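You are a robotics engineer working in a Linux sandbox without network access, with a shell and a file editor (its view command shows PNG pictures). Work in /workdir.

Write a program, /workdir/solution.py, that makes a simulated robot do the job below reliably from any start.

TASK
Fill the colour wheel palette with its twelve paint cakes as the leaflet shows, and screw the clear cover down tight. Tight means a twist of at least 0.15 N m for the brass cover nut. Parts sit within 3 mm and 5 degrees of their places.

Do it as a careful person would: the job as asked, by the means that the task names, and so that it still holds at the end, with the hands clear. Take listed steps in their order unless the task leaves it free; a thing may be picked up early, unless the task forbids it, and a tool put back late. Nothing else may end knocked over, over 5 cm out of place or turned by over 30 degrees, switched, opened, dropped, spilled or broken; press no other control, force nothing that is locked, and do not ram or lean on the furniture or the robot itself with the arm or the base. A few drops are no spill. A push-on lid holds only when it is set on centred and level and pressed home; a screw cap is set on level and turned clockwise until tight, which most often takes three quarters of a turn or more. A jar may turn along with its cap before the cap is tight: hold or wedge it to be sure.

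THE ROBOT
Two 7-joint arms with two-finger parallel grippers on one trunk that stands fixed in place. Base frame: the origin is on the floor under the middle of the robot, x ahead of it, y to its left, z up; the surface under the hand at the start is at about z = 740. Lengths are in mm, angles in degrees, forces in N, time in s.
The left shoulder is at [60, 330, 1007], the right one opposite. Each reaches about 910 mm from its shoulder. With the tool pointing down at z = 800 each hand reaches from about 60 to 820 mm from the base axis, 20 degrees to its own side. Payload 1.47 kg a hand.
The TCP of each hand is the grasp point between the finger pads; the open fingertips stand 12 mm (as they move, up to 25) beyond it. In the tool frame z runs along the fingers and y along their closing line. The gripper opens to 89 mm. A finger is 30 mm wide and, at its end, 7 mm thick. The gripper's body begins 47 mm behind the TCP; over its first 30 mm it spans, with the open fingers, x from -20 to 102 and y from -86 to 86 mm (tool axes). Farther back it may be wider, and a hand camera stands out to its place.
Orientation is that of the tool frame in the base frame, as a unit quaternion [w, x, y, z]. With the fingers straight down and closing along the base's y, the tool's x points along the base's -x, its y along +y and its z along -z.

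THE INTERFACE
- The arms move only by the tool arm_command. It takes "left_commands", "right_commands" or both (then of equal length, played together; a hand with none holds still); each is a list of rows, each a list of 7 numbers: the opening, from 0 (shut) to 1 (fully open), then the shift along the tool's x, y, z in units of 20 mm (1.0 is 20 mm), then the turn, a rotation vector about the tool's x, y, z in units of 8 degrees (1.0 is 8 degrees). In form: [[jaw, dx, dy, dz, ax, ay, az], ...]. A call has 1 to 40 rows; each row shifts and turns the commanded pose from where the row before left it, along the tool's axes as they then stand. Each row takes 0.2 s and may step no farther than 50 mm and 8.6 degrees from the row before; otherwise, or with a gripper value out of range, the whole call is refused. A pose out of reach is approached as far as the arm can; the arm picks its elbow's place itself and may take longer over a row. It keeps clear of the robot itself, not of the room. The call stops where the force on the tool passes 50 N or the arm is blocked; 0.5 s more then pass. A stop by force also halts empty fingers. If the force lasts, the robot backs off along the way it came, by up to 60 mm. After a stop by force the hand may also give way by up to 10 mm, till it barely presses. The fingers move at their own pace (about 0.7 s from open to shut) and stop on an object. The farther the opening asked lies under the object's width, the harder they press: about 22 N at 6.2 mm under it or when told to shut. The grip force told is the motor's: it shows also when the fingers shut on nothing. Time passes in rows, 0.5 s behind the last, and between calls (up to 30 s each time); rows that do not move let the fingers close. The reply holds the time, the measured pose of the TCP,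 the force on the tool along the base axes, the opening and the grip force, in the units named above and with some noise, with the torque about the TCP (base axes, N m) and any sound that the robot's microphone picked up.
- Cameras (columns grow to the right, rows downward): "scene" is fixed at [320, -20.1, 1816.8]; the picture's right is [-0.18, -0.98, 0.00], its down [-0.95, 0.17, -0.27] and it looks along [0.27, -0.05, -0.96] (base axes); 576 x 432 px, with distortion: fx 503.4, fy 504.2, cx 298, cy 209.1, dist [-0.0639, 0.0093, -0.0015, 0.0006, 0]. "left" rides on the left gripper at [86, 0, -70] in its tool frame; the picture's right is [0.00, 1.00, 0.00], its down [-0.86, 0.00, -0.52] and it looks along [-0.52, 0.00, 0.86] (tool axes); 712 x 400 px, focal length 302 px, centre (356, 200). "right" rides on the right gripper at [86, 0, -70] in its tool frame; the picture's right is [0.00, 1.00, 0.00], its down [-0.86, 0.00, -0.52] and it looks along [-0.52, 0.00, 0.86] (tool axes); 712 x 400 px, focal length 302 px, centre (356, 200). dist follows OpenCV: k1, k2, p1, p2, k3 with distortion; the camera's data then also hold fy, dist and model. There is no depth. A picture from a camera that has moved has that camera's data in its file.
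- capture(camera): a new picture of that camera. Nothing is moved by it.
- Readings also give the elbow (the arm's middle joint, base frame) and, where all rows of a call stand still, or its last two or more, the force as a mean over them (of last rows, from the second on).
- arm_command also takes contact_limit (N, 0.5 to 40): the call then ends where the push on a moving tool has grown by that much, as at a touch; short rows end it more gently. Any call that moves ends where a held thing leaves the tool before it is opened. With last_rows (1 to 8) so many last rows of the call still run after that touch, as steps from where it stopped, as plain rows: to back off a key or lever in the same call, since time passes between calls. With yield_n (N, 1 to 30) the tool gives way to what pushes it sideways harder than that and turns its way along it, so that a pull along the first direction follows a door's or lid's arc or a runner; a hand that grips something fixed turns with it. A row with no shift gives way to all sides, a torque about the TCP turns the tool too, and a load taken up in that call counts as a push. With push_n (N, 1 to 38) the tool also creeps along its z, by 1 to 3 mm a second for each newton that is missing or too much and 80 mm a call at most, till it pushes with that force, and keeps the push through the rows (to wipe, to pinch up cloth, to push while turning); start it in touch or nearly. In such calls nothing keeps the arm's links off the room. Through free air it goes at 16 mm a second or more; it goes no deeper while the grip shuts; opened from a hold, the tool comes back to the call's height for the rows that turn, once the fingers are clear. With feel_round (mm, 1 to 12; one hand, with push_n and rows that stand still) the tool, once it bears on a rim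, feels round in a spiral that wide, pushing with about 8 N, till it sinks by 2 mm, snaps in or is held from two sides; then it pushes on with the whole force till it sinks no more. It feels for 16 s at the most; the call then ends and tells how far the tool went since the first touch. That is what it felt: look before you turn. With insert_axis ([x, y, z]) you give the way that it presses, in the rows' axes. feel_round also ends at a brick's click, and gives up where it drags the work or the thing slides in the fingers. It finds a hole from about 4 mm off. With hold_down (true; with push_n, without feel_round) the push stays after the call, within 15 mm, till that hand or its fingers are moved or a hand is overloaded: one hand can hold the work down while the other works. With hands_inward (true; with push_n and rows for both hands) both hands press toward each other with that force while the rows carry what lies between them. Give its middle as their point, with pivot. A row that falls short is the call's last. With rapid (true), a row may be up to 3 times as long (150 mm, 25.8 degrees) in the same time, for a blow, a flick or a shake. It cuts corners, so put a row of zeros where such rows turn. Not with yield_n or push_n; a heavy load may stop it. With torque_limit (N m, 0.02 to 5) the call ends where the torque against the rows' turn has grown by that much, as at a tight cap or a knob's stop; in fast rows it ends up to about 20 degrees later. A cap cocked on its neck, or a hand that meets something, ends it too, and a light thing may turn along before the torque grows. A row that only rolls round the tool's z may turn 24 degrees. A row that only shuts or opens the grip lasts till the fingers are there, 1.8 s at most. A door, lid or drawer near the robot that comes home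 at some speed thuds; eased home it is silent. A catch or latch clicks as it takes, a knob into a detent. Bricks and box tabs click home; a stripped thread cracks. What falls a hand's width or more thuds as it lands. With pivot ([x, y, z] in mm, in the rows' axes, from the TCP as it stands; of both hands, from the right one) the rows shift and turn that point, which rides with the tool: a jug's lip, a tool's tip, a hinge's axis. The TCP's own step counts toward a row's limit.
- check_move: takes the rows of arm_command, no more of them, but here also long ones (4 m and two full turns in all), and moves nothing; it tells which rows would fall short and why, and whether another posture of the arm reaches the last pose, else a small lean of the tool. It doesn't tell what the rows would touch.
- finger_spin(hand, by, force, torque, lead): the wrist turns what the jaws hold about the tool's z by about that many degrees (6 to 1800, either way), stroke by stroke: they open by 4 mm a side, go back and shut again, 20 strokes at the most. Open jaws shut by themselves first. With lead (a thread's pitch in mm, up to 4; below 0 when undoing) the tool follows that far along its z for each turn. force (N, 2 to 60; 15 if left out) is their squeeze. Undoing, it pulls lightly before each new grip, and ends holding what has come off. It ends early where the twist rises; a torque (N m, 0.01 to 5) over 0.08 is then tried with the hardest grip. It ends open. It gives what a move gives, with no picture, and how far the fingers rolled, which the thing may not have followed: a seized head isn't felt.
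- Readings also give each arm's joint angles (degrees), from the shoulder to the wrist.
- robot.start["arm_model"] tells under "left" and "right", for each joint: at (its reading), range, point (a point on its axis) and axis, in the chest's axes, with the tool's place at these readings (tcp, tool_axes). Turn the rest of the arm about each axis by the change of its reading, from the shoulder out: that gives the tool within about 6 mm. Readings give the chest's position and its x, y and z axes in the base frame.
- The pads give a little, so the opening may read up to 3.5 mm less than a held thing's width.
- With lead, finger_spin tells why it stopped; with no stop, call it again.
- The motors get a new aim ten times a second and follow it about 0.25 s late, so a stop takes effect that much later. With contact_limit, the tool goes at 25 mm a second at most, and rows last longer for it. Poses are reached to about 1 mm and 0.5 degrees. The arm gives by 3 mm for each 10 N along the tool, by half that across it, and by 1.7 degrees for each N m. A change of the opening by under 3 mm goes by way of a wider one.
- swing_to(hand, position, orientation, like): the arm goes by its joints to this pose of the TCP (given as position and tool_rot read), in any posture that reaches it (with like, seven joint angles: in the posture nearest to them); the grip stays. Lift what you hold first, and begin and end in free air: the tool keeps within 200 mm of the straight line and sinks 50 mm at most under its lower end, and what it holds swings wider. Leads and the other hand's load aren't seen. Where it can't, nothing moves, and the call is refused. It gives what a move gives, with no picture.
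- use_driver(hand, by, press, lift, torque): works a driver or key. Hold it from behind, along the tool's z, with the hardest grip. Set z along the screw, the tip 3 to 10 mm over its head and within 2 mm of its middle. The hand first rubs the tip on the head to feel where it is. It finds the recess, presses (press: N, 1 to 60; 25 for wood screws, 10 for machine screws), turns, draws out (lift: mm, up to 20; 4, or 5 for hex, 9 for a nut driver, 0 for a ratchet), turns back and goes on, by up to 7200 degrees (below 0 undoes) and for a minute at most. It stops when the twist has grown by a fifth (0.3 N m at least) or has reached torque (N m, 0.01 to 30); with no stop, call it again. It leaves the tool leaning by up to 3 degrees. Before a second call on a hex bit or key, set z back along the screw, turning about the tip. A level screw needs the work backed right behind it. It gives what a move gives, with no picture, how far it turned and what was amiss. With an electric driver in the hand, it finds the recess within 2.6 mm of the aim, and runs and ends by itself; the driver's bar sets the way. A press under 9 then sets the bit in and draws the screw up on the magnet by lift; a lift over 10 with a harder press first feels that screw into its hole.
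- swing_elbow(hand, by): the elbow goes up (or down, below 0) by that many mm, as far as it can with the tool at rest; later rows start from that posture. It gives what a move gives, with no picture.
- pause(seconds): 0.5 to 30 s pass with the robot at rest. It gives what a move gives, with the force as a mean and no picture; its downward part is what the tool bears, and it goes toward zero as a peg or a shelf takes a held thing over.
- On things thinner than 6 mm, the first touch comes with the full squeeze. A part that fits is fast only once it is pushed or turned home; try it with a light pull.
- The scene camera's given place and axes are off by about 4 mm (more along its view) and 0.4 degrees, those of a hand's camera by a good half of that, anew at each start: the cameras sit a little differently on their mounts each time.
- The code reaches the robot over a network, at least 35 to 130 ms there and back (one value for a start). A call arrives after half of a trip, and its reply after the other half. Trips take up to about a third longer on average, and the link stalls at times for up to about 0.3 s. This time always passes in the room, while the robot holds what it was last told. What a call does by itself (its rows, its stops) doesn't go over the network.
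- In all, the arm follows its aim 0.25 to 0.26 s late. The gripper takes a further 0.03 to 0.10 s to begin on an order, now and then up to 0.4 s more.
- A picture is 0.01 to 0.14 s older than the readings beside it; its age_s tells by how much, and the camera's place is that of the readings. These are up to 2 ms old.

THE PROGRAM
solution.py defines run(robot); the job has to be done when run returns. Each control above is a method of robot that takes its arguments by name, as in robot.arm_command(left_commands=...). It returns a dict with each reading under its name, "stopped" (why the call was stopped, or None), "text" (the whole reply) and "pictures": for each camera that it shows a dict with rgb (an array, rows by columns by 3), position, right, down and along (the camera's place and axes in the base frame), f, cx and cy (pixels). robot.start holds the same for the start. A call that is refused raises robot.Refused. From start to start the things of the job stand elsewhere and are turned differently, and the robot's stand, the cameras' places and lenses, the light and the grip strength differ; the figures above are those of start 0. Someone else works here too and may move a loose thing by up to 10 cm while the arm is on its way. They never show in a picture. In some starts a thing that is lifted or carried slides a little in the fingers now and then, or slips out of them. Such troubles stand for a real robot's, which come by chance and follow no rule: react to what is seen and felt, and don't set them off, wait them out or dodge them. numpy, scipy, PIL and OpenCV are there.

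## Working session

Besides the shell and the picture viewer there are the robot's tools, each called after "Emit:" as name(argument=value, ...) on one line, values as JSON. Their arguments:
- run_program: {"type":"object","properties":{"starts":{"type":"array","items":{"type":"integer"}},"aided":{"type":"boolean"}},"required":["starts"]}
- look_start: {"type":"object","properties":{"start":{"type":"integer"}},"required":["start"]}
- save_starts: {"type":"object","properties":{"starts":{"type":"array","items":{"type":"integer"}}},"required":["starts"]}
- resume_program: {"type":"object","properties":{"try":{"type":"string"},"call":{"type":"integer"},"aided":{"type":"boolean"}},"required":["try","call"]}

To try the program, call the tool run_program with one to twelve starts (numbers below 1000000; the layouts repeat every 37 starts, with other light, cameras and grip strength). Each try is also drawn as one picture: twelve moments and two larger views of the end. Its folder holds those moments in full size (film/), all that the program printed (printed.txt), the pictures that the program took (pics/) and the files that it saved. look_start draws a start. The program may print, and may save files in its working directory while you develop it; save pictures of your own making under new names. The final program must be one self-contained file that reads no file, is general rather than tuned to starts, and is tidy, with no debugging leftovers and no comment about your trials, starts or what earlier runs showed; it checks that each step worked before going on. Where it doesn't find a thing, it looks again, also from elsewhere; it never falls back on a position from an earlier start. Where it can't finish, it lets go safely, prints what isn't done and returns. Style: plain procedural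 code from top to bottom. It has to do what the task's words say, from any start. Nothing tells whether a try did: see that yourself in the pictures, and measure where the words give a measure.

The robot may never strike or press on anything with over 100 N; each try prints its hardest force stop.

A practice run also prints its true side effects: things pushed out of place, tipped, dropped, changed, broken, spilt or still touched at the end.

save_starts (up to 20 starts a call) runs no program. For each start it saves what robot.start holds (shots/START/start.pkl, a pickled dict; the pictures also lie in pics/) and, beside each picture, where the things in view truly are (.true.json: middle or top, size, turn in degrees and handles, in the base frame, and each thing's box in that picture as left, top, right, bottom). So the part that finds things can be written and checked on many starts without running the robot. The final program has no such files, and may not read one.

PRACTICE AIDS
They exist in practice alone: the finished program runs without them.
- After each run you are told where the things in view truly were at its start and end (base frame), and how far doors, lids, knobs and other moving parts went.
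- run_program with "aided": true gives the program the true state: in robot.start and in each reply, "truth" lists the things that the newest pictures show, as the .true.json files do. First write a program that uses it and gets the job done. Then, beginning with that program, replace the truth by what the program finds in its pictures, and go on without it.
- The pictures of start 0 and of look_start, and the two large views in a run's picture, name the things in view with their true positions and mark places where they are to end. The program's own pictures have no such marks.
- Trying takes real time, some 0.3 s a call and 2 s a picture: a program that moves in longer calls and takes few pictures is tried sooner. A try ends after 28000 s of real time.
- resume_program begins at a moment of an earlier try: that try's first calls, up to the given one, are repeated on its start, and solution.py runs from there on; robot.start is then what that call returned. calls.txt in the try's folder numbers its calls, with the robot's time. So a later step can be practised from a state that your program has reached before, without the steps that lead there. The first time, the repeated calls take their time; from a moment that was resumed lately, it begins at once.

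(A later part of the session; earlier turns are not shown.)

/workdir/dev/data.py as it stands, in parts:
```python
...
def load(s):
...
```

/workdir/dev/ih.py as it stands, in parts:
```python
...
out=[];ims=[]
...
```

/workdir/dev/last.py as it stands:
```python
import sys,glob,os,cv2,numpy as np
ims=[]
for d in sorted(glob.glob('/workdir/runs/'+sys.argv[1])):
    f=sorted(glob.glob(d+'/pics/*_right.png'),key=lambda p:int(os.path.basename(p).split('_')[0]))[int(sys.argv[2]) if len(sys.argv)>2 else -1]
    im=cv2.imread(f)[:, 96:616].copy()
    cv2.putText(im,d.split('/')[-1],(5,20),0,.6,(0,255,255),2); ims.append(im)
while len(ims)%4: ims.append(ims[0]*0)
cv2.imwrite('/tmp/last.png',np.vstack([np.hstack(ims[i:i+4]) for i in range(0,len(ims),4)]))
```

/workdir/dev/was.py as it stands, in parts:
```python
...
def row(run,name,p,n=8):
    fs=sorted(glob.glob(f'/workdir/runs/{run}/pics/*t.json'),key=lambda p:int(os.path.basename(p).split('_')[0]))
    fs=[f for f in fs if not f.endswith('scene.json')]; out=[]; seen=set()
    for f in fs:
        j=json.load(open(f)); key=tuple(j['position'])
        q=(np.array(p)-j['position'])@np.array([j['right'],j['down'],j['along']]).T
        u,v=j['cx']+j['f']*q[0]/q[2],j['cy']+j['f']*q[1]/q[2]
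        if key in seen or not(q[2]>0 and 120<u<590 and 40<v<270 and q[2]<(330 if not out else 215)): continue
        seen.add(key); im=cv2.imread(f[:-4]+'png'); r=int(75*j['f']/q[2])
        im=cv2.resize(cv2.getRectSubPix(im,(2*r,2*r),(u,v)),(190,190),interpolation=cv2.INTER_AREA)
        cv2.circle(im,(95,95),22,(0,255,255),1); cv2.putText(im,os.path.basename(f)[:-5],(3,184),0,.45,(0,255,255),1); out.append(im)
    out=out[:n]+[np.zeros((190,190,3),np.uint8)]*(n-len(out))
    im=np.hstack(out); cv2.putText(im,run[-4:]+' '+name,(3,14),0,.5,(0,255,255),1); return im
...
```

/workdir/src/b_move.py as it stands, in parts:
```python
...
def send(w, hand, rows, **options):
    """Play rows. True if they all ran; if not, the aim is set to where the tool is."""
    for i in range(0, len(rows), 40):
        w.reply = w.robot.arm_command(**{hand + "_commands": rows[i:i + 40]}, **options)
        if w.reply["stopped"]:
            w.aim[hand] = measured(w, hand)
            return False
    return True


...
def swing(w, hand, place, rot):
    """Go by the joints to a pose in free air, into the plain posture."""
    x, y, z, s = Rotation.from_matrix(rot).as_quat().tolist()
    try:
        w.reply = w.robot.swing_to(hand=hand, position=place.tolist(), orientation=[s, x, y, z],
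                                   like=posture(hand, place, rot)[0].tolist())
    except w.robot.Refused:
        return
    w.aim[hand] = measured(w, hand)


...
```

View /tmp/x.png

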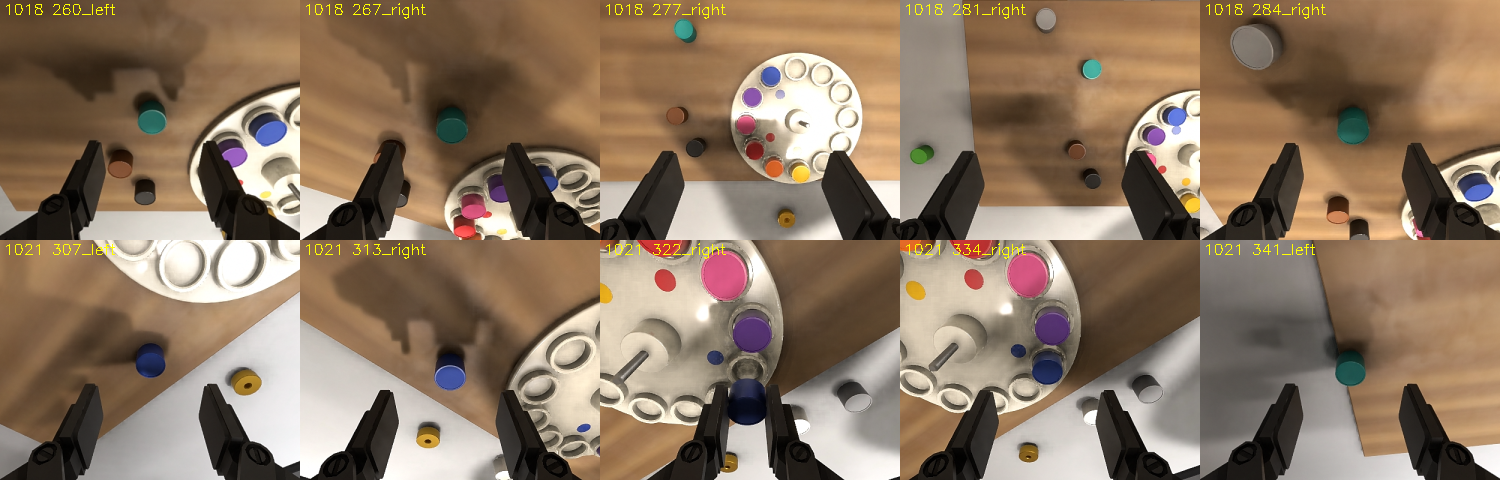

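Emit:
run_program(starts=[1022,1023,1024,1025,1026,1027,1028,1029,1030,1031,1032,1033], aided=false)

```text
start 1022: the program ran to its end; ended at 946 s after 519 calls; force stops 0; side effects: none; picture: runs/040_start1022/film.png
truly, at the start (base frame, mm): colour wheel palette middle [620.0, -115.0, 780.0], turned -90.0 degrees; yellow paint cake middle [529.0, 173.0, 759.0], turned -150.0 degrees; orange paint cake middle [696.0, 235.0, 754.0], turned 60.0 degrees; red paint cake middle [594.0, 102.0, 759.0], turned 82.0 degrees; pink paint cake middle [390.0, 119.0, 750.0], turned -90.0 degrees; purple paint cake middle [338.0, -15.0, 750.0], turned -117.0 degrees; blue paint cake middle [773.0, 107.0, 759.0], turned 27.0 degrees; teal paint cake middle [765.0, -56.0, 759.0], turned 122.0 degrees; green paint cake middle [670.0, 103.0, 759.0], turned -5.0 degrees; brown paint cake middle [726.0, 171.0, 759.0], turned 117.0 degrees; black paint cake middle [420.0, -132.0, 750.0], turned -71.0 degrees; grey paint cake middle [425.0, 68.0, 750.0], turned -51.0 degrees; white paint cake middle [473.0, -137.0, 750.0], turned -37.0 degrees; clear palette cover middle [706.0, -405.0, 758.0], turned -10.0 degrees; brass cover nut middle [527.0, -353.0, 756.0], turned -39.0 degrees; paint project board middle [660.0, -115.0, 744.0], turned -90.0 degrees
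truly, at the end (base frame, mm): colour wheel palette middle [619.0, -116.0, 780.0], turned -90.0 degrees; yellow paint cake middle [694.0, -115.0, 768.0], turned -176.0 degrees; orange paint cake middle [684.0, -153.0, 768.0], turned 84.0 degrees; red paint cake middle [657.0, -180.0, 768.0], turned 83.0 degrees; pink paint cake middle [620.0, -191.0, 768.0], turned -120.0 degrees; purple paint cake middle [582.0, -181.0, 768.0], turned -177.0 degrees; blue paint cake middle [555.0, -154.0, 768.0], turned -92.0 degrees; teal paint cake middle [544.0, -116.0, 768.0], turned -160.0 degrees; green paint cake middle [554.0, -79.0, 768.0], turned 38.0 degrees; brown paint cake middle [582.0, -51.0, 768.0], turned 123.0 degrees; black paint cake middle [619.0, -41.0, 768.0], turned -81.0 degrees; grey paint cake middle [656.0, -50.0, 768.0], turned -145.0 degrees; white paint cake middle [684.0, -78.0, 768.0], turned -118.0 degrees; clear palette cover middle [620.0, -116.0, 789.0], turned 20.0 degrees; brass cover nut middle [619.0, -116.0, 806.0], turned -50.0 degrees
Done.

start 1023: the program ran to its end; ended at 966 s after 545 calls; force stops 0; side effects: none; picture: runs/040_start1023/film.png
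truly, at the start (base frame, mm): colour wheel palette middle [570.0, -165.0, 780.0], turned -90.0 degrees; yellow paint cake middle [819.0, 153.0, 750.0], turned -2.0 degrees; orange paint cake middle [372.0, -159.0, 750.0], turned 24.0 degrees; red paint cake middle [583.0, 253.0, 750.0], turned 143.0 degrees; pink paint cake middle [376.0, -30.0, 750.0], turned -18.0 degrees; purple paint cake middle [373.0, -100.0, 750.0], turned 57.0 degrees; blue paint cake middle [423.0, -38.0, 753.0], turned -91.0 degrees; teal paint cake middle [437.0, -259.0, 754.0], turned -77.0 degrees; green paint cake middle [306.0, 78.0, 750.0], turned -99.0 degrees; brown paint cake middle [471.0, 132.0, 759.0], turned -130.0 degrees; black paint cake middle [706.0, -188.0, 759.0], turned -25.0 degrees; grey paint cake middle [728.0, -55.0, 759.0], turned 23.0 degrees; white paint cake middle [674.0, 84.0, 759.0], turned -76.0 degrees; clear palette cover middle [506.0, -447.0, 758.0], turned 86.0 degrees; brass cover nut middle [736.0, -241.0, 756.0], turned -16.0 degrees; paint project board middle [610.0, -165.0, 744.0], turned -90.0 degrees
truly, at the end (base frame, mm): colour wheel palette middle [568.0, -172.0, 780.0], turned -90.0 degrees; yellow paint cake middle [643.0, -173.0, 768.0], turned -64.0 degrees; orange paint cake middle [633.0, -209.0, 768.0], turned 63.0 degrees; red paint cake middle [605.0, -237.0, 768.0], turned 159.0 degrees; pink paint cake middle [568.0, -247.0, 768.0], turned -28.0 degrees; purple paint cake middle [530.0, -237.0, 768.0], turned 0.0 degrees; blue paint cake middle [502.0, -209.0, 768.0], turned 150.0 degrees; teal paint cake middle [493.0, -172.0, 768.0], turned -24.0 degrees; green paint cake middle [503.0, -134.0, 768.0], turned -54.0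 degrees; brown paint cake middle [530.0, -107.0, 768.0], turned -120.0 degrees; black paint cake middle [568.0, -97.0, 768.0], turned -15.0 degrees; grey paint cake middle [605.0, -108.0, 768.0], turned -11.0 degrees; white paint cake middle [632.0, -134.0, 768.0], turned -172.0 degrees; clear palette cover middle [567.0, -172.0, 789.0], turned 116.0 degrees; brass cover nut middle [568.0, -172.0, 806.0], turned -36.0 degrees; paint project board middle [610.0, -165.0, 744.0], turned -90.0 degrees
Looking for the yellow cake.
Done.

start 1024: the program ran to its end; ended at 997 s after 544 calls; force stops 0; side effects: none; picture: runs/040_start1024/film.png
truly, at the start (base frame, mm): colour wheel palette middle [570.0, -165.0, 780.0], turned -90.0 degrees; yellow paint cake middle [550.0, 172.0, 759.0], turned -21.0 degrees; orange paint cake middle [439.0, 62.0, 754.0], turned 98.0 degrees; red paint cake middle [706.0, -143.0, 759.0], turned -39.0 degrees; pink paint cake middle [688.0, 25.0, 759.0], turned -61.0 degrees; purple paint cake middle [620.0, -21.0, 759.0], turned 78.0 degrees; blue paint cake middle [736.0, 111.0, 759.0], turned 169.0 degrees; teal paint cake middle [758.0, -49.0, 759.0], turned 83.0 degrees; green paint cake middle [597.0, 143.0, 759.0], turned -54.0 degrees; brown paint cake middle [690.0, 147.0, 759.0], turned -84.0 degrees; black paint cake middle [419.0, 156.0, 753.0], turned 88.0 degrees; grey paint cake middle [422.0, 10.0, 753.0], turned -91.0 degrees; white paint cake middle [375.0, -105.0, 750.0], turned 133.0 degrees; clear palette cover middle [585.0, -452.0, 758.0], turned 78.0 degrees; brass cover nut middle [385.0, -157.0, 747.0], turned 97.0 degrees; paint project board middle [610.0, -165.0, 744.0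], turned -90.0 degrees
truly, at the end (base frame, mm): colour wheel palette middle [567.0, -170.0, 780.0], turned -89.0 degrees; yellow paint cake middle [642.0, -168.0, 768.0], turned -45.0 degrees; orange paint cake middle [633.0, -206.0, 768.0], turned -23.0 degrees; red paint cake middle [606.0, -234.0, 768.0], turned -18.0 degrees; pink paint cake middle [568.0, -245.0, 768.0], turned -74.0 degrees; purple paint cake middle [531.0, -235.0, 768.0], turned 38.0 degrees; blue paint cake middle [503.0, -208.0, 768.0], turned 97.0 degrees; teal paint cake middle [492.0, -171.0, 768.0], turned 147.0 degrees; green paint cake middle [502.0, -133.0, 768.0], turned -20.0 degrees; brown paint cake middle [529.0, -106.0, 768.0], turned -69.0 degrees; black paint cake middle [566.0, -95.0, 768.0], turned 118.0 degrees; grey paint cake middle [604.0, -105.0, 768.0], turned -108.0 degrees; white paint cake middle [632.0, -131.0, 768.0], turned -167.0 degrees; clear palette cover middle [568.0, -170.0, 789.0], turned 108.0 degrees; brass cover nut middle [567.0, -170.0, 806.0], turned 56.0 degrees; paint project board middle [610.0, -165.0, 744.0], turned -90.0 degrees
Done.

start 1025: the program ran to its end; ended at 869 s after 497 calls; force stops 0; side effects: none; picture: runs/040_start1025/film.png
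truly, at the start (base frame, mm): colour wheel palette middle [620.0, -165.0, 780.0], turned -90.0 degrees; yellow paint cake middle [674.0, 37.0, 759.0], turned -4.0 degrees; orange paint cake middle [785.0, 172.0, 759.0], turned -167.0 degrees; red paint cake middle [378.0, 109.0, 750.0], turned -143.0 degrees; pink paint cake middle [754.0, -80.0, 759.0], turned 46.0 degrees; purple paint cake middle [661.0, 100.0, 759.0], turned 29.0 degrees; blue paint cake middle [771.0, -8.0, 759.0], turned 111.0 degrees; teal paint cake middle [712.0, 124.0, 759.0], turned 136.0 degrees; green paint cake middle [313.0, 64.0, 750.0], turned 149.0 degrees; brown paint cake middle [536.0, 99.0, 759.0], turned 54.0 degrees; black paint cake middle [451.0, -93.0, 750.0], turned 113.0 degrees; grey paint cake middle [529.0, 156.0, 759.0], turned -57.0 degrees; white paint cake middle [656.0, -16.0, 759.0], turned 111.0 degrees; clear palette cover middle [649.0, -422.0, 758.0], turned 93.0 degrees; brass cover nut middle [454.0, -158.0, 747.0], turned -150.0 degrees; paint project board middle [660.0, -165.0, 744.0], turned -90.0 degrees
truly, at the end (base frame, mm): colour wheel palette middle [614.0, -169.0, 780.0], turned -91.0 degrees; yellow paint cake middle [689.0, -171.0, 768.0], turned -32.0 degrees; orange paint cake middle [678.0, -208.0, 768.0], turned -131.0 degrees; red paint cake middle [650.0, -235.0, 768.0], turned -133.0 degrees; pink paint cake middle [612.0, -244.0, 768.0], turned 35.0 degrees; purple paint cake middle [575.0, -234.0, 768.0], turned -18.0 degrees; blue paint cake middle [548.0, -205.0, 768.0], turned 43.0 degrees; teal paint cake middle [540.0, -168.0, 768.0], turned 46.0 degrees; green paint cake middle [550.0, -131.0, 768.0], turned 159.0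 degrees; brown paint cake middle [578.0, -104.0, 768.0], turned 44.0 degrees; black paint cake middle [616.0, -95.0, 768.0], turned 103.0 degrees; grey paint cake middle [653.0, -106.0, 768.0], turned -92.0 degrees; white paint cake middle [679.0, -133.0, 768.0], turned 21.0 degrees; clear palette cover middle [614.0, -170.0, 789.0], turned 123.0 degrees; brass cover nut middle [614.0, -169.0, 806.0], turned 169.0 degrees
Done.

start 1026: the program ran to its end; ended at 847 s after 477 calls; force stops 0; side effects: none; picture: runs/040_start1026/film.png
truly, at the start (base frame, mm): colour wheel palette middle [570.0, -165.0, 780.0], turned -90.0 degrees; yellow paint cake middle [422.0, 38.0, 753.0], turned -89.0 degrees; orange paint cake middle [456.0, -31.0, 759.0], turned 48.0 degrees; red paint cake middle [705.0, -238.0, 759.0], turned 123.0 degrees; pink paint cake middle [608.0, -4.0, 759.0], turned -179.0 degrees; purple paint cake middle [587.0, 111.0, 759.0], turned -177.0 degrees; blue paint cake middle [746.0, -179.0, 759.0], turned 34.0 degrees; teal paint cake middle [737.0, 145.0, 759.0], turned 155.0 degrees; green paint cake middle [657.0, 124.0, 759.0], turned 65.0 degrees; brown paint cake middle [505.0, -35.0, 759.0], turned -158.0 degrees; black paint cake middle [367.0, -134.0, 750.0], turned -91.0 degrees; grey paint cake middle [554.0, 228.0, 750.0], turned -160.0 degrees; white paint cake middle [707.0, -315.0, 759.0], turned 12.0 degrees; clear palette cover middle [608.0, -464.0, 758.0], turned -4.0 degrees; brass cover nut middle [465.0, -412.0, 756.0], turned 81.0 degrees
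truly, at the end (base frame, mm): colour wheel palette middle [569.0, -164.0, 780.0], turned -89.0 degrees; yellow paint cake middle [644.0, -163.0, 768.0], turned 112.0 degrees; orange paint cake middle [634.0, -201.0, 768.0], turned 89.0 degrees; red paint cake middle [607.0, -229.0, 768.0], turned 154.0 degrees; pink paint cake middle [570.0, -239.0, 768.0], turned 163.0 degrees; purple paint cake middle [532.0, -229.0, 768.0], turned 134.0 degrees; blue paint cake middle [504.0, -203.0, 768.0], turned 105.0 degrees; teal paint cake middle [494.0, -165.0, 768.0], turned 61.0 degrees; green paint cake middle [503.0, -128.0, 768.0], turned 109.0 degrees; brown paint cake middle [530.0, -100.0, 768.0], turned -148.0 degrees; black paint cake middle [568.0, -90.0, 768.0], turned -99.0 degrees; grey paint cake middle [605.0, -99.0, 768.0], turned 155.0 degrees; white paint cake middle [633.0, -126.0, 768.0], turned 132.0 degrees; clear palette cover middle [569.0, -165.0, 789.0], turned 26.0 degrees; brass cover nut middle [569.0, -164.0, 806.0], turned 83.0 degrees; paint project board middle [610.0, -165.0, 744.0], turned -90.0 degrees
Done.

start 1027: the program ran to its end; ended at 954 s after 571 calls; force stops 0; side effects: none; picture: runs/040_start1027/film.png
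truly, at the start (base frame, mm): colour wheel palette middle [570.0, -165.0, 780.0], turned -90.0 degrees; yellow paint cake middle [497.0, 147.0, 759.0], turned -50.0 degrees; orange paint cake middle [543.0, 150.0, 759.0], turned -100.0 degrees; red paint cake middle [391.0, -94.0, 750.0], turned 113.0 degrees; pink paint cake middle [561.0, 85.0, 759.0], turned 134.0 degrees; purple paint cake middle [500.0, 225.0, 750.0], turned 110.0 degrees; blue paint cake middle [674.0, 188.0, 754.0], turned -59.0 degrees; teal paint cake middle [716.0, -164.0, 759.0], turned -97.0 degrees; green paint cake middle [740.0, 76.0, 759.0], turned -96.0 degrees; brown paint cake middle [648.0, 56.0, 759.0], turned -161.0 degrees; black paint cake middle [380.0, 162.0, 750.0], turned -81.0 degrees; grey paint cake middle [451.0, 34.0, 759.0], turned 0.0 degrees; white paint cake middle [546.0, 220.0, 750.0], turned 92.0 degrees; clear palette cover middle [635.0, -441.0, 758.0], turned -72.0 degrees; brass cover nut middle [396.0, -238.0, 747.0], turned -1.0 degrees; paint project board middle [610.0, -165.0, 744.0], turned -90.0 degrees
truly, at the end (base frame, mm): colour wheel palette middle [570.0, -165.0, 780.0], turned -90.0 degrees; yellow paint cake middle [645.0, -165.0, 768.0], turned -76.0 degrees; orange paint cake middle [635.0, -202.0, 768.0], turned -56.0 degrees; red paint cake middle [608.0, -230.0, 768.0], turned 114.0 degrees; pink paint cake middle [570.0, -240.0, 768.0], turned 104.0 degrees; purple paint cake middle [532.0, -230.0, 768.0], turned 66.0 degrees; blue paint cake middle [505.0, -203.0, 768.0], turned -177.0 degrees; teal paint cake middle [495.0, -165.0, 768.0], turned -17.0 degrees; green paint cake middle [505.0, -128.0, 768.0], turned -17.0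 degrees; brown paint cake middle [532.0, -101.0, 768.0], turned -152.0 degrees; black paint cake middle [570.0, -90.0, 768.0], turned -91.0 degrees; grey paint cake middle [607.0, -101.0, 768.0], turned -50.0 degrees; white paint cake middle [634.0, -128.0, 768.0], turned -4.0 degrees; clear palette cover middle [570.0, -165.0, 789.0], turned -42.0 degrees; brass cover nut middle [570.0, -165.0, 806.0], turned -28.0 degrees; paint project board middle [610.0, -165.0, 744.0], turned -90.0 degrees
Done.

start 1028: the program ran to its end; ended at 1096 s after 638 calls; force stops 0; side effects: none; picture: runs/040_start1028/film.png
truly, at the start (base frame, mm): colour wheel palette middle [396.0, -89.0, 777.0], turned -104.0 degrees; yellow paint cake middle [567.0, 70.0, 759.0], turned -62.0 degrees; orange paint cake middle [645.0, 81.0, 759.0], turned 75.0 degrees; red paint cake middle [604.0, 186.0, 754.0], turned 83.0 degrees; pink paint cake middle [715.0, 82.0, 759.0], turned -95.0 degrees; purple paint cake middle [527.0, 120.0, 759.0], turned -15.0 degrees; blue paint cake middle [582.0, -128.0, 759.0], turned -44.0 degrees; teal paint cake middle [362.0, 120.0, 750.0], turned -131.0 degrees; green paint cake middle [760.0, 86.0, 759.0], turned 33.0 degrees; brown paint cake middle [748.0, -12.0, 759.0], turned 32.0 degrees; black paint cake middle [493.0, 264.0, 750.0], turned -8.0 degrees; grey paint cake middle [742.0, 154.0, 759.0], turned 98.0 degrees; white paint cake middle [732.0, -225.0, 759.0], turned -108.0 degrees; clear palette cover middle [610.0, -476.0, 758.0], turned 11.0 degrees; brass cover nut middle [361.0, -250.0, 747.0], turned -102.0 degrees; paint project board middle [610.0, -165.0, 744.0], turned -90.0 degrees
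truly, at the end (base frame, mm): colour wheel palette middle [331.0, -63.0, 771.0], turned -106.0 degrees; yellow paint cake middle [403.0, -83.0, 759.0], turned -62.0 degrees; orange paint cake middle [383.0, -116.0, 759.0], turned 109.0 degrees; red paint cake middle [349.0, -136.0, 759.0], turned 14.0 degrees; pink paint cake middle [310.0, -135.0, 759.0], turned 35.0 degrees; purple paint cake middle [277.0, -115.0, 759.0], turned 54.0 degrees; blue paint cake middle [258.0, -81.0, 759.0], turned 46.0 degrees; teal paint cake middle [259.0, -42.0, 759.0], turned -91.0 degrees; green paint cake middle [279.0, -9.0, 759.0], turned 44.0 degrees; brown paint cake middle [313.0, 10.0, 759.0], turned -151.0 degrees; black paint cake middle [351.0, 9.0, 759.0], turned -53.0 degrees; grey paint cake middle [385.0, -11.0, 759.0], turned 34.0 degrees; white paint cake middle [403.0, -44.0, 759.0], turned -55.0 degrees; clear palette cover middle [331.0, -63.0, 780.0], turned 75.0 degrees; brass cover nut middle [331.0, -63.0, 797.0], turned -101.0 degrees; paint project board middle [610.0, -165.0, 744.0], turned -90.0 degrees
The brown cake doesn't sit in its place.
Looking for the brown cake.
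Done.

start 1029: the program ran to its end; ended at 987 s after 536 calls; force stops 0; side effects: none; picture: runs/040_start1029/film.png
truly, at the start (base frame, mm): colour wheel palette middle [570.0, -165.0, 780.0], turned -90.0 degrees; yellow paint cake middle [573.0, 80.0, 759.0], turned 11.0 degrees; orange paint cake middle [402.0, 95.0, 750.0], turned 47.0 degrees; red paint cake middle [437.0, -199.0, 750.0], turned -26.0 degrees; pink paint cake middle [427.0, -28.0, 753.0], turned 94.0 degrees; purple paint cake middle [539.0, 7.0, 759.0], turned 81.0 degrees; blue paint cake middle [659.0, 219.0, 750.0], turned -48.0 degrees; teal paint cake middle [344.0, 12.0, 750.0], turned 14.0 degrees; green paint cake middle [499.0, 201.0, 753.0], turned -178.0 degrees; brown paint cake middle [390.0, -81.0, 750.0], turned 125.0 degrees; black paint cake middle [725.0, 125.0, 759.0], turned 106.0 degrees; grey paint cake middle [704.0, -119.0, 759.0], turned -161.0 degrees; white paint cake middle [635.0, 8.0, 759.0], turned -137.0 degrees; clear palette cover middle [636.0, -442.0, 758.0], turned 72.0 degrees; brass cover nut middle [442.0, -298.0, 751.0], turned 54.0 degrees; paint project board middle [610.0, -165.0, 744.0], turned -90.0 degrees
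truly, at the end (base frame, mm): colour wheel palette middle [569.0, -168.0, 780.0], turned -89.0 degrees; yellow paint cake middle [644.0, -167.0, 768.0], turned -18.0 degrees; orange paint cake middle [635.0, -204.0, 768.0], turned 78.0 degrees; red paint cake middle [607.0, -232.0, 768.0], turned -5.0 degrees; pink paint cake middle [570.0, -242.0, 768.0], turned 71.0 degrees; purple paint cake middle [532.0, -233.0, 768.0], turned 32.0 degrees; blue paint cake middle [505.0, -206.0, 768.0], turned -122.0 degrees; teal paint cake middle [493.0, -169.0, 768.0], turned 65.0 degrees; green paint cake middle [504.0, -131.0, 768.0], turned 115.0 degrees; brown paint cake middle [530.0, -104.0, 768.0], turned 124.0 degrees; black paint cake middle [568.0, -93.0, 768.0], turned 101.0 degrees; grey paint cake middle [605.0, -102.0, 768.0], turned 169.0 degrees; white paint cake middle [633.0, -129.0, 768.0], turned -47.0 degrees; clear palette cover middle [569.0, -168.0, 789.0], turned 101.0 degrees; brass cover nut middle [569.0, -168.0, 806.0], turned 20.0 degrees; paint project board middle [610.0, -165.0, 744.0], turned -90.0 degrees
Done.

start 1030: the program ran to its end; ended at 1046 s after 621 calls; force stops 0; side effects: none; picture: runs/040_start1030/film.png
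truly, at the start (base frame, mm): colour wheel palette middle [497.0, -32.0, 780.0], turned 89.0 degrees; yellow paint cake middle [495.0, 197.0, 759.0], turned 77.0 degrees; orange paint cake middle [716.0, 65.0, 759.0], turned -7.0 degrees; red paint cake middle [747.0, 121.0, 759.0], turned 45.0 degrees; pink paint cake middle [570.0, 285.0, 755.0], turned -28.0 degrees; purple paint cake middle [440.0, 203.0, 755.0], turned 56.0 degrees; blue paint cake middle [670.0, 64.0, 759.0], turned -73.0 degrees; teal paint cake middle [669.0, -60.0, 759.0], turned -73.0 degrees; green paint cake middle [333.0, 184.0, 750.0], turned -134.0 degrees; brown paint cake middle [626.0, -113.0, 759.0], turned 4.0 degrees; black paint cake middle [754.0, 228.0, 759.0], turned -166.0 degrees; grey paint cake middle [507.0, 274.0, 759.0], turned -63.0 degrees; white paint cake middle [715.0, -213.0, 759.0], turned -105.0 degrees; clear palette cover middle [567.0, -373.0, 758.0], turned 23.0 degrees; brass cover nut middle [718.0, -8.0, 756.0], turned -115.0 degrees; paint project board middle [610.0, -65.0, 744.0], turned -90.0 degrees
truly, at the end (base frame, mm): colour wheel palette middle [497.0, -33.0, 780.0], turned 89.0 degrees; yellow paint cake middle [422.0, -32.0, 768.0], turned 58.0 degrees; orange paint cake middle [433.0, 5.0, 768.0], turned 50.0 degrees; red paint cake middle [461.0, 32.0, 768.0], turned 48.0 degrees; pink paint cake middle [498.0, 42.0, 768.0], turned -92.0 degrees; purple paint cake middle [535.0, 32.0, 768.0], turned 22.0 degrees; blue paint cake middle [562.0, 4.0, 768.0], turned -150.0 degrees; teal paint cake middle [572.0, -34.0, 768.0], turned 7.0 degrees; green paint cake middle [561.0, -71.0, 768.0], turned -114.0 degrees; brown paint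 cake middle [534.0, -98.0, 768.0], turned 24.0 degrees; black paint cake middle [496.0, -108.0, 768.0], turned 170.0 degrees; grey paint cake middle [459.0, -97.0, 768.0], turned -128.0 degrees; white paint cake middle [432.0, -70.0, 768.0], turned 5.0 degrees; clear palette cover middle [498.0, -33.0, 789.0], turned 64.0 degrees; brass cover nut middle [497.0, -33.0, 806.0], turned -153.0 degrees
Looking for the yellow cake.
The cover has slipped out of the fingers.
Looking for the cover.
Done.

start 1031: the program ran to its end; ended at 941 s after 515 calls; force stops 0; side effects: none; picture: runs/040_start1031/film.png
truly, at the start (base frame, mm): colour wheel palette middle [570.0, -165.0, 780.0], turned -90.0 degrees; yellow paint cake middle [559.0, 70.0, 759.0], turned 79.0 degrees; orange paint cake middle [768.0, 145.0, 759.0], turned -151.0 degrees; red paint cake middle [363.0, 74.0, 750.0], turned -166.0 degrees; pink paint cake middle [528.0, 233.0, 750.0], turned -31.0 degrees; purple paint cake middle [600.0, 204.0, 753.0], turned 175.0 degrees; blue paint cake middle [608.0, 86.0, 759.0], turned 170.0 degrees; teal paint cake middle [713.0, -102.0, 759.0], turned 3.0 degrees; green paint cake middle [720.0, -186.0, 759.0], turned 27.0 degrees; brown paint cake middle [575.0, -17.0, 759.0], turned 13.0 degrees; black paint cake middle [690.0, 187.0, 754.0], turned -161.0 degrees; grey paint cake middle [388.0, -251.0, 750.0], turned -165.0 degrees; white paint cake middle [519.0, 137.0, 759.0], turned -104.0 degrees; clear palette cover middle [599.0, -457.0, 758.0], turned -113.0 degrees; brass cover nut middle [370.0, -50.0, 747.0], turned 176.0 degrees; paint project board middle [610.0, -165.0, 744.0], turned -90.0 degrees
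truly, at the end (base frame, mm): colour wheel palette middle [570.0, -166.0, 780.0], turned -90.0 degrees; yellow paint cake middle [645.0, -166.0, 768.0], turned 49.0 degrees; orange paint cake middle [635.0, -204.0, 768.0], turned -120.0 degrees; red paint cake middle [607.0, -231.0, 768.0], turned -161.0 degrees; pink paint cake middle [569.0, -241.0, 768.0], turned -67.0 degrees; purple paint cake middle [533.0, -230.0, 768.0], turned 83.0 degrees; blue paint cake middle [505.0, -203.0, 768.0], turned 90.0 degrees; teal paint cake middle [495.0, -166.0, 768.0], turned 83.0 degrees; green paint cake middle [505.0, -128.0, 768.0], turned 66.0 degrees; brown paint cake middle [532.0, -101.0, 768.0], turned 29.0 degrees; black paint cake middle [570.0, -91.0, 768.0], turned 142.0 degrees; grey paint cake middle [608.0, -101.0, 768.0], turned 175.0 degrees; white paint cake middle [635.0, -128.0, 768.0], turned 171.0 degrees; clear palette cover middle [570.0, -166.0, 789.0], turned -84.0 degrees; brass cover nut middle [570.0, -166.0, 806.0], turned 122.0 degrees; paint project board middle [610.0, -165.0, 744.0], turned -90.0 degrees
Done.

start 1032: the program ran to its end; ended at 1119 s after 656 calls; force stops 0; side effects: none; picture: runs/040_start1032/film.png
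truly, at the start (base frame, mm): colour wheel palette middle [570.0, 35.0, 780.0], turned -90.0 degrees; yellow paint cake middle [420.0, -78.0, 750.0], turned -149.0 degrees; orange paint cake middle [559.0, 445.0, 750.0], turned -36.0 degrees; red paint cake middle [639.0, -106.0, 759.0], turned 129.0 degrees; pink paint cake middle [705.0, 158.0, 759.0], turned -88.0 degrees; purple paint cake middle [335.0, 283.0, 750.0], turned -16.0 degrees; blue paint cake middle [758.0, 121.0, 759.0], turned -46.0 degrees; teal paint cake middle [372.0, 78.0, 750.0], turned 179.0 degrees; green paint cake middle [347.0, 354.0, 750.0], turned -82.0 degrees; brown paint cake middle [453.0, 193.0, 759.0], turned 168.0 degrees; black paint cake middle [736.0, 288.0, 759.0], turned -30.0 degrees; grey paint cake middle [626.0, 432.0, 750.0], turned 3.0 degrees; white paint cake middle [719.0, 57.0, 759.0], turned -43.0 degrees; clear palette cover middle [582.0, -260.0, 758.0], turned 102.0 degrees; brass cover nut middle [509.0, 202.0, 756.0], turned 169.0 degrees; paint project board middle [610.0, 35.0, 744.0], turned -90.0 degrees
truly, at the end (base frame, mm): colour wheel palette middle [570.0, 35.0, 780.0], turned -90.0 degrees; yellow paint cake middle [646.0, 35.0, 768.0], turned -160.0 degrees; orange paint cake middle [635.0, -2.0, 768.0], turned -11.0 degrees; red paint cake middle [607.0, -30.0, 768.0], turned 149.0 degrees; pink paint cake middle [570.0, -40.0, 768.0], turned -103.0 degrees; purple paint cake middle [532.0, -30.0, 768.0], turned -82.0 degrees; blue paint cake middle [505.0, -2.0, 768.0], turned -104.0 degrees; teal paint cake middle [495.0, 36.0, 768.0], turned -136.0 degrees; green paint cake middle [505.0, 73.0, 768.0], turned -62.0 degrees;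 brown paint cake middle [533.0, 100.0, 768.0], turned 163.0 degrees; black paint cake middle [571.0, 110.0, 768.0], turned -60.0 degrees; grey paint cake middle [608.0, 100.0, 768.0], turned -53.0 degrees; white paint cake middle [636.0, 72.0, 768.0], turned 41.0 degrees; clear palette cover middle [570.0, 35.0, 789.0], turned 132.0 degrees; brass cover nut middle [570.0, 35.0, 806.0], turned 132.0 degrees
The nut has slipped out of the fingers.
Looking for the nut.
The nut has slipped out of the fingers.
Looking for the nut.
Done.

start 1033: the program ran to its end; ended at 1026 s after 603 calls; force stops 0; side effects: none; picture: runs/040_start1033/film.png
truly, at the start (base frame, mm): colour wheel palette middle [620.0, -65.0, 780.0], turned -90.0 degrees; yellow paint cake middle [789.0, 236.0, 759.0], turned -162.0 degrees; orange paint cake middle [522.0, 61.0, 759.0], turned 93.0 degrees; red paint cake middle [744.0, 224.0, 759.0], turned -5.0 degrees; pink paint cake middle [703.0, 355.0, 750.0], turned 4.0 degrees; purple paint cake middle [418.0, 30.0, 750.0], turned -3.0 degrees; blue paint cake middle [715.0, 142.0, 759.0], turned 43.0 degrees; teal paint cake middle [721.0, 286.0, 754.0], turned -141.0 degrees; green paint cake middle [609.0, 330.0, 750.0], turned -137.0 degrees; brown paint cake middle [784.0, 139.0, 759.0], turned -122.0 degrees; black paint cake middle [453.0, 276.0, 750.0], turned 26.0 degrees; grey paint cake middle [726.0, 63.0, 759.0], turned 101.0 degrees; white paint cake middle [752.0, -162.0, 759.0], turned 38.0 degrees; clear palette cover middle [693.0, -377.0, 758.0], turned -111.0 degrees; brass cover nut middle [427.0, -203.0, 747.0], turned -109.0 degrees; paint project board middle [660.0, -65.0,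 744.0], turned -90.0 degrees
truly, at the end (base frame, mm): colour wheel palette middle [619.0, -66.0, 780.0], turned -90.0 degrees; yellow paint cake middle [695.0, -66.0, 768.0], turned 175.0 degrees; orange paint cake middle [684.0, -103.0, 768.0], turned 153.0 degrees; red paint cake middle [657.0, -131.0, 768.0], turned -9.0 degrees; pink paint cake middle [619.0, -141.0, 768.0], turned -25.0 degrees; purple paint cake middle [582.0, -131.0, 768.0], turned -63.0 degrees; blue paint cake middle [555.0, -104.0, 768.0], turned -33.0 degrees; teal paint cake middle [544.0, -66.0, 768.0], turned -122.0 degrees; green paint cake middle [554.0, -29.0, 768.0], turned -106.0 degrees; brown paint cake middle [582.0, -1.0, 768.0], turned -174.0 degrees; black paint cake middle [619.0, 9.0, 768.0], turned 1.0 degrees; grey paint cake middle [657.0, -1.0, 768.0], turned 53.0 degrees; white paint cake middle [684.0, -29.0, 768.0], turned -34.0 degrees; clear palette cover middle [620.0, -66.0, 789.0], turned -81.0 degrees; brass cover nut middle [619.0, -66.0, 806.0], turned -127.0 degrees
Looking for the orange cake.
Done.
```

View /workdir/runs/040_start1028/film.png

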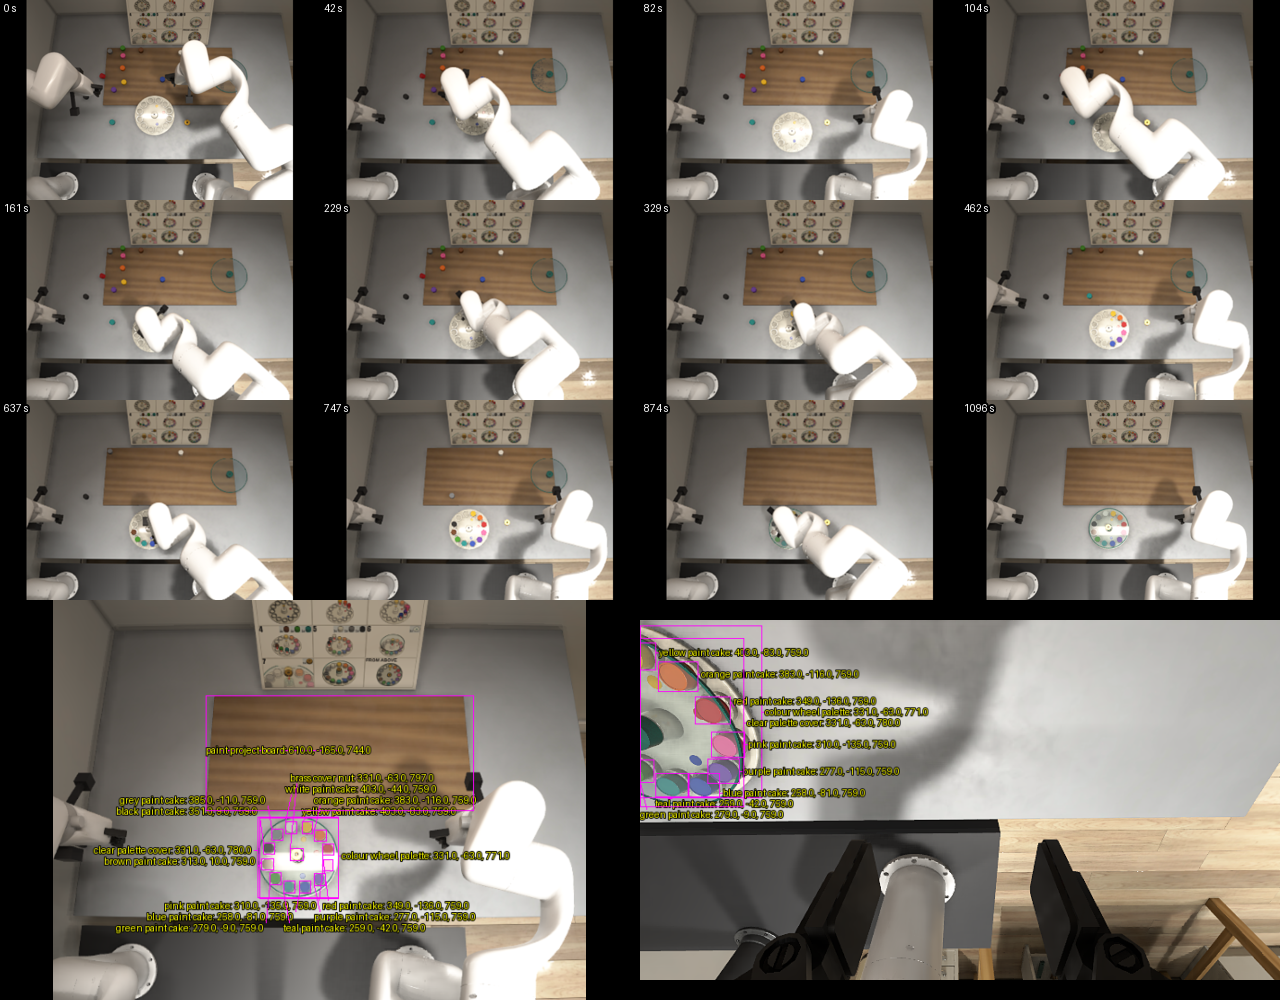

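```bash
cd /workdir && awk '{print $1,$2,$4}' runs/040_start1028/calls.txt | sed -n '1,110p' | sed 's/arm_command/a/; s/capture/C/; s/pause/p/; s/swing_to/sw/' | tr '\n' ';'
```

```text
1 3.5 sw;2 4.4 a;3 8.5 sw;4 9.6 a;5 10.7 p;6 10.7 C;7 12.3 a;8 13.4 p;9 13.4 C;10 14.8 a;11 15.8 p;12 15.9 C;13 17.4 a;14 19.5 sw;15 20.4 a;16 21.6 a;17 22.6 p;18 22.6 C;19 24.2 a;20 25.2 p;21 25.3 C;22 28.0 a;23 29.1 p;24 29.1 C;25 31.1 a;26 32.1 p;27 32.1 C;28 33.5 a;29 34.5 p;30 34.6 C;31 42.5 a;32 44.8 sw;33 45.8 a;34 46.8 p;35 46.9 C;36 50.4 a;37 51.5 p;38 51.5 C;39 53.5 a;40 57.6 sw;41 59.5 a;42 60.6 p;43 60.6 C;44 64.3 a;45 65.4 p;46 65.4 C;47 66.7 a;48 69.6 sw;49 70.7 a;50 71.7 a;51 72.7 p;52 72.7 C;53 74.1 a;54 75.2 p;55 75.2 C;56 77.1 a;57 78.2 p;58 78.2 C;59 81.6 a;60 83.1 a;61 84.1 p;62 84.2 C;63 85.7 a;64 86.8 p;65 86.8 C;66 88.6 a;67 89.6 p;68 89.7 C;69 91.6 a;70 92.9 sw;71 94.7 a;72 95.7 p;73 95.8 C;74 97.3 a;75 98.3 p;76 98.4 C;77 104.0 a;78 106.0 sw;79 107.0 a;80 108.0 p;81 108.1 C;82 111.6 a;83 112.7 p;84 112.7 C;85 114.7 a;86 118.9 sw;87 120.8 a;88 121.8 p;89 121.9 C;90 125.5 a;91 126.5 p;92 126.8 C;93 127.9 a;94 130.8 sw;95 131.7 a;96 133.6 a;97 134.7 p;98 134.7 C;99 152.9 a;100 154.2 sw;101 155.3 a;102 156.3 a;103 159.1 sw;104 160.0 a;105 161.1 p;106 161.1 C;107 162.5 a;108 165.4 a;109 166.6 a;110 168.5 a;
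```

```bash
cd /workdir && python - <<'E'
import glob,os,cv2,json,numpy as np
def pics(run):
    fs=sorted(glob.glob(f'runs/{run}/pics/*t.png'),key=lambda p:int(os.path.basename(p).split('_')[0])); out=[];seen=set()
    for f in fs:
        j=json.load(open(f[:-3]+'json')); key=(tuple(j['position']),int(os.path.basename(f).split('_')[0])//12)
        if out and tuple(j['position'])==tuple(out[-1][1]['position']): continue
        out.append((f,j))
    return out
P=pics('040_start1028'); out=[]
for f,j in [p for p in P if 'right' in p[0]][4:10]:
    im=cv2.imread(f); R=np.array([j['right'],j['down'],j['along']])
    for c,col in (((396,-89,754),(0,255,255)),((331,-63,748),(255,0,255))):
        a=np.linspace(0,6.3,60); q=(np.array(c)+98.7*np.c_[np.cos(a),np.sin(a),0*a]-j['position'])@R.T
        cv2.polylines(im,[(np.array([356,200])+j['f']*q[:,:2]/q[:,2:]).astype(np.int32)],0,col,1)
    CA=np.array([[0,1,0],[-0.8551,0,-0.5186],[-0.5186,0,0.8551]]).T; rot=R.T@CA.T; tip=np.array(j['position'])+rot@[-86,0,82]
    print(os.path.basename(f),'fingertips',tip.round())
    im=cv2.resize(im,None,fx=.4,fy=.4,interpolation=cv2.INTER_AREA); cv2.putText(im,os.path.basename(f)[:-4],(3,14),0,.5,(0,255,255),1); out.append(im)
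cv2.imwrite('/tmp/x.png',np.hstack(out))
# the brown cake's pictures
sel=[(f,j) for f,j in P if 440<int(os.path.basename(f).split('_')[0])<530]; out=[]
for f,j in sel[:14]:
    im=cv2.resize(cv2.imread(f)[100:,206:506],None,fx=.8,fy=.8,interpolation=cv2.INTER_AREA); cv2.putText(im,os.path.basename(f)[:-4],(3,14),0,.5,(0,255,255),1); out.append(im)
out+=[out[0]*0]*(14-len(out)); y=np.vstack([np.hstack(out[:7]),np.hstack(out[7:])]); x=cv2.imread('/tmp/x.png')
W=max(x.shape[1],y.shape[1]); pad=lambda m:np.pad(m,((0,0),(0,W-m.shape[1]),(0,0)))
cv2.imwrite('/tmp/x.png',np.vstack([pad(x),pad(y)]))
E
```

```text
031_right.png fingertips [570. -49. 955.]
035_right.png fingertips [411. -48. 969.]
041_right.png fingertips [ 392. -121.  857.]
045_right.png fingertips [376. -84. 862.]
051_right.png fingertips [ 394. -107.  860.]
055_right.png fingertips [364. -82. 857.]
```

View /tmp/x.png

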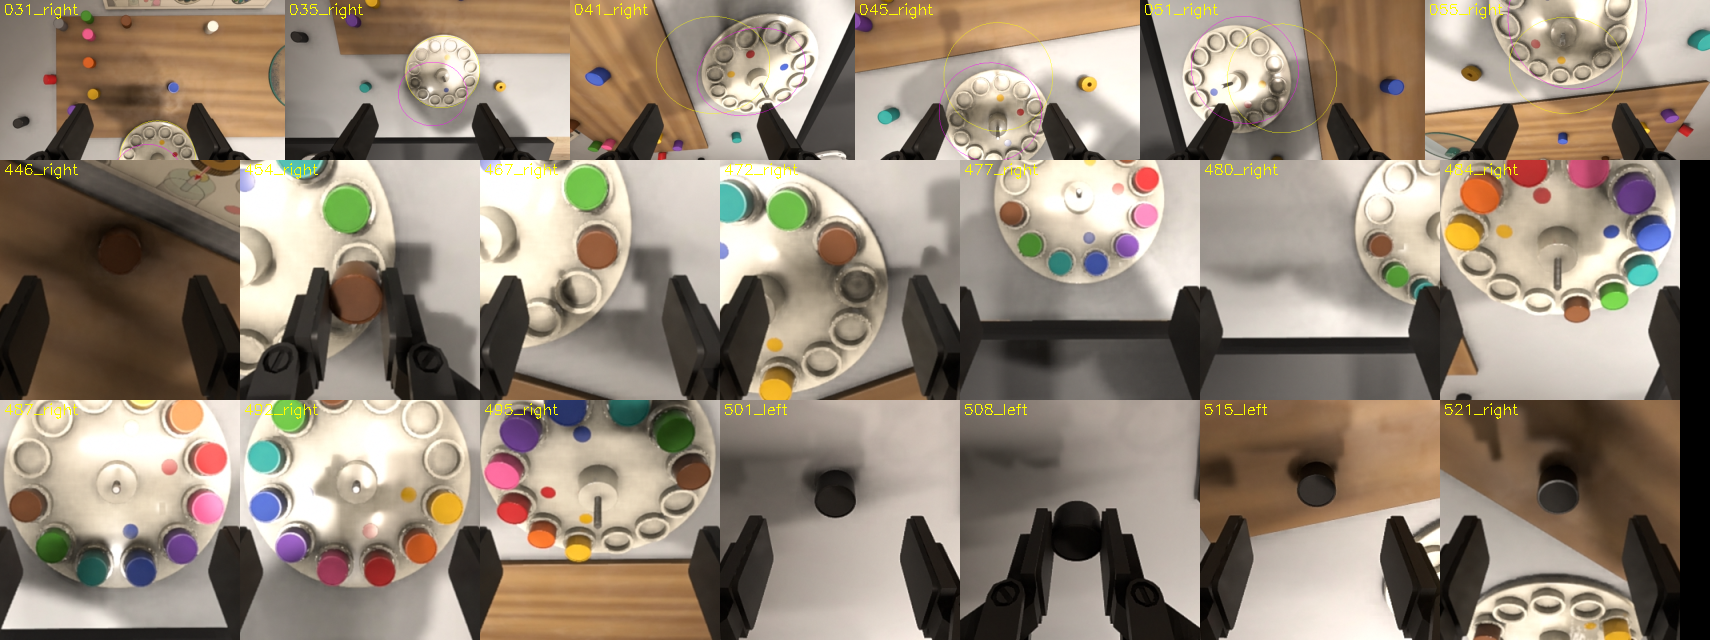

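```bash
cd /workdir && python dev/last.py '040_*' && python dev/ups.py "[('040_start1023','blue',(502,-209,768)),('040_start1024','black',(566,-95,768)),('040_start1024','grey',(604,-105,768)),('040_start1026','yellow',(644,-163,768)),('040_start1029','pink',(570,-242,768)),('040_start1029','green',(504,-131,768)),('040_start1031','purple',(533,-230,768)),('040_start1033','orange',(684,-103,768))]" && python - <<'E'
import cv2,numpy as np
a=cv2.resize(cv2.imread('/tmp/last.png'),(1400,808),interpolation=cv2.INTER_AREA); b=cv2.resize(cv2.imread('/tmp/ups.png'),(1400,560),interpolation=cv2.INTER_AREA)
cv2.imwrite('/tmp/x.png',np.vstack([a,b]))
E
```

```text
(no output)
```

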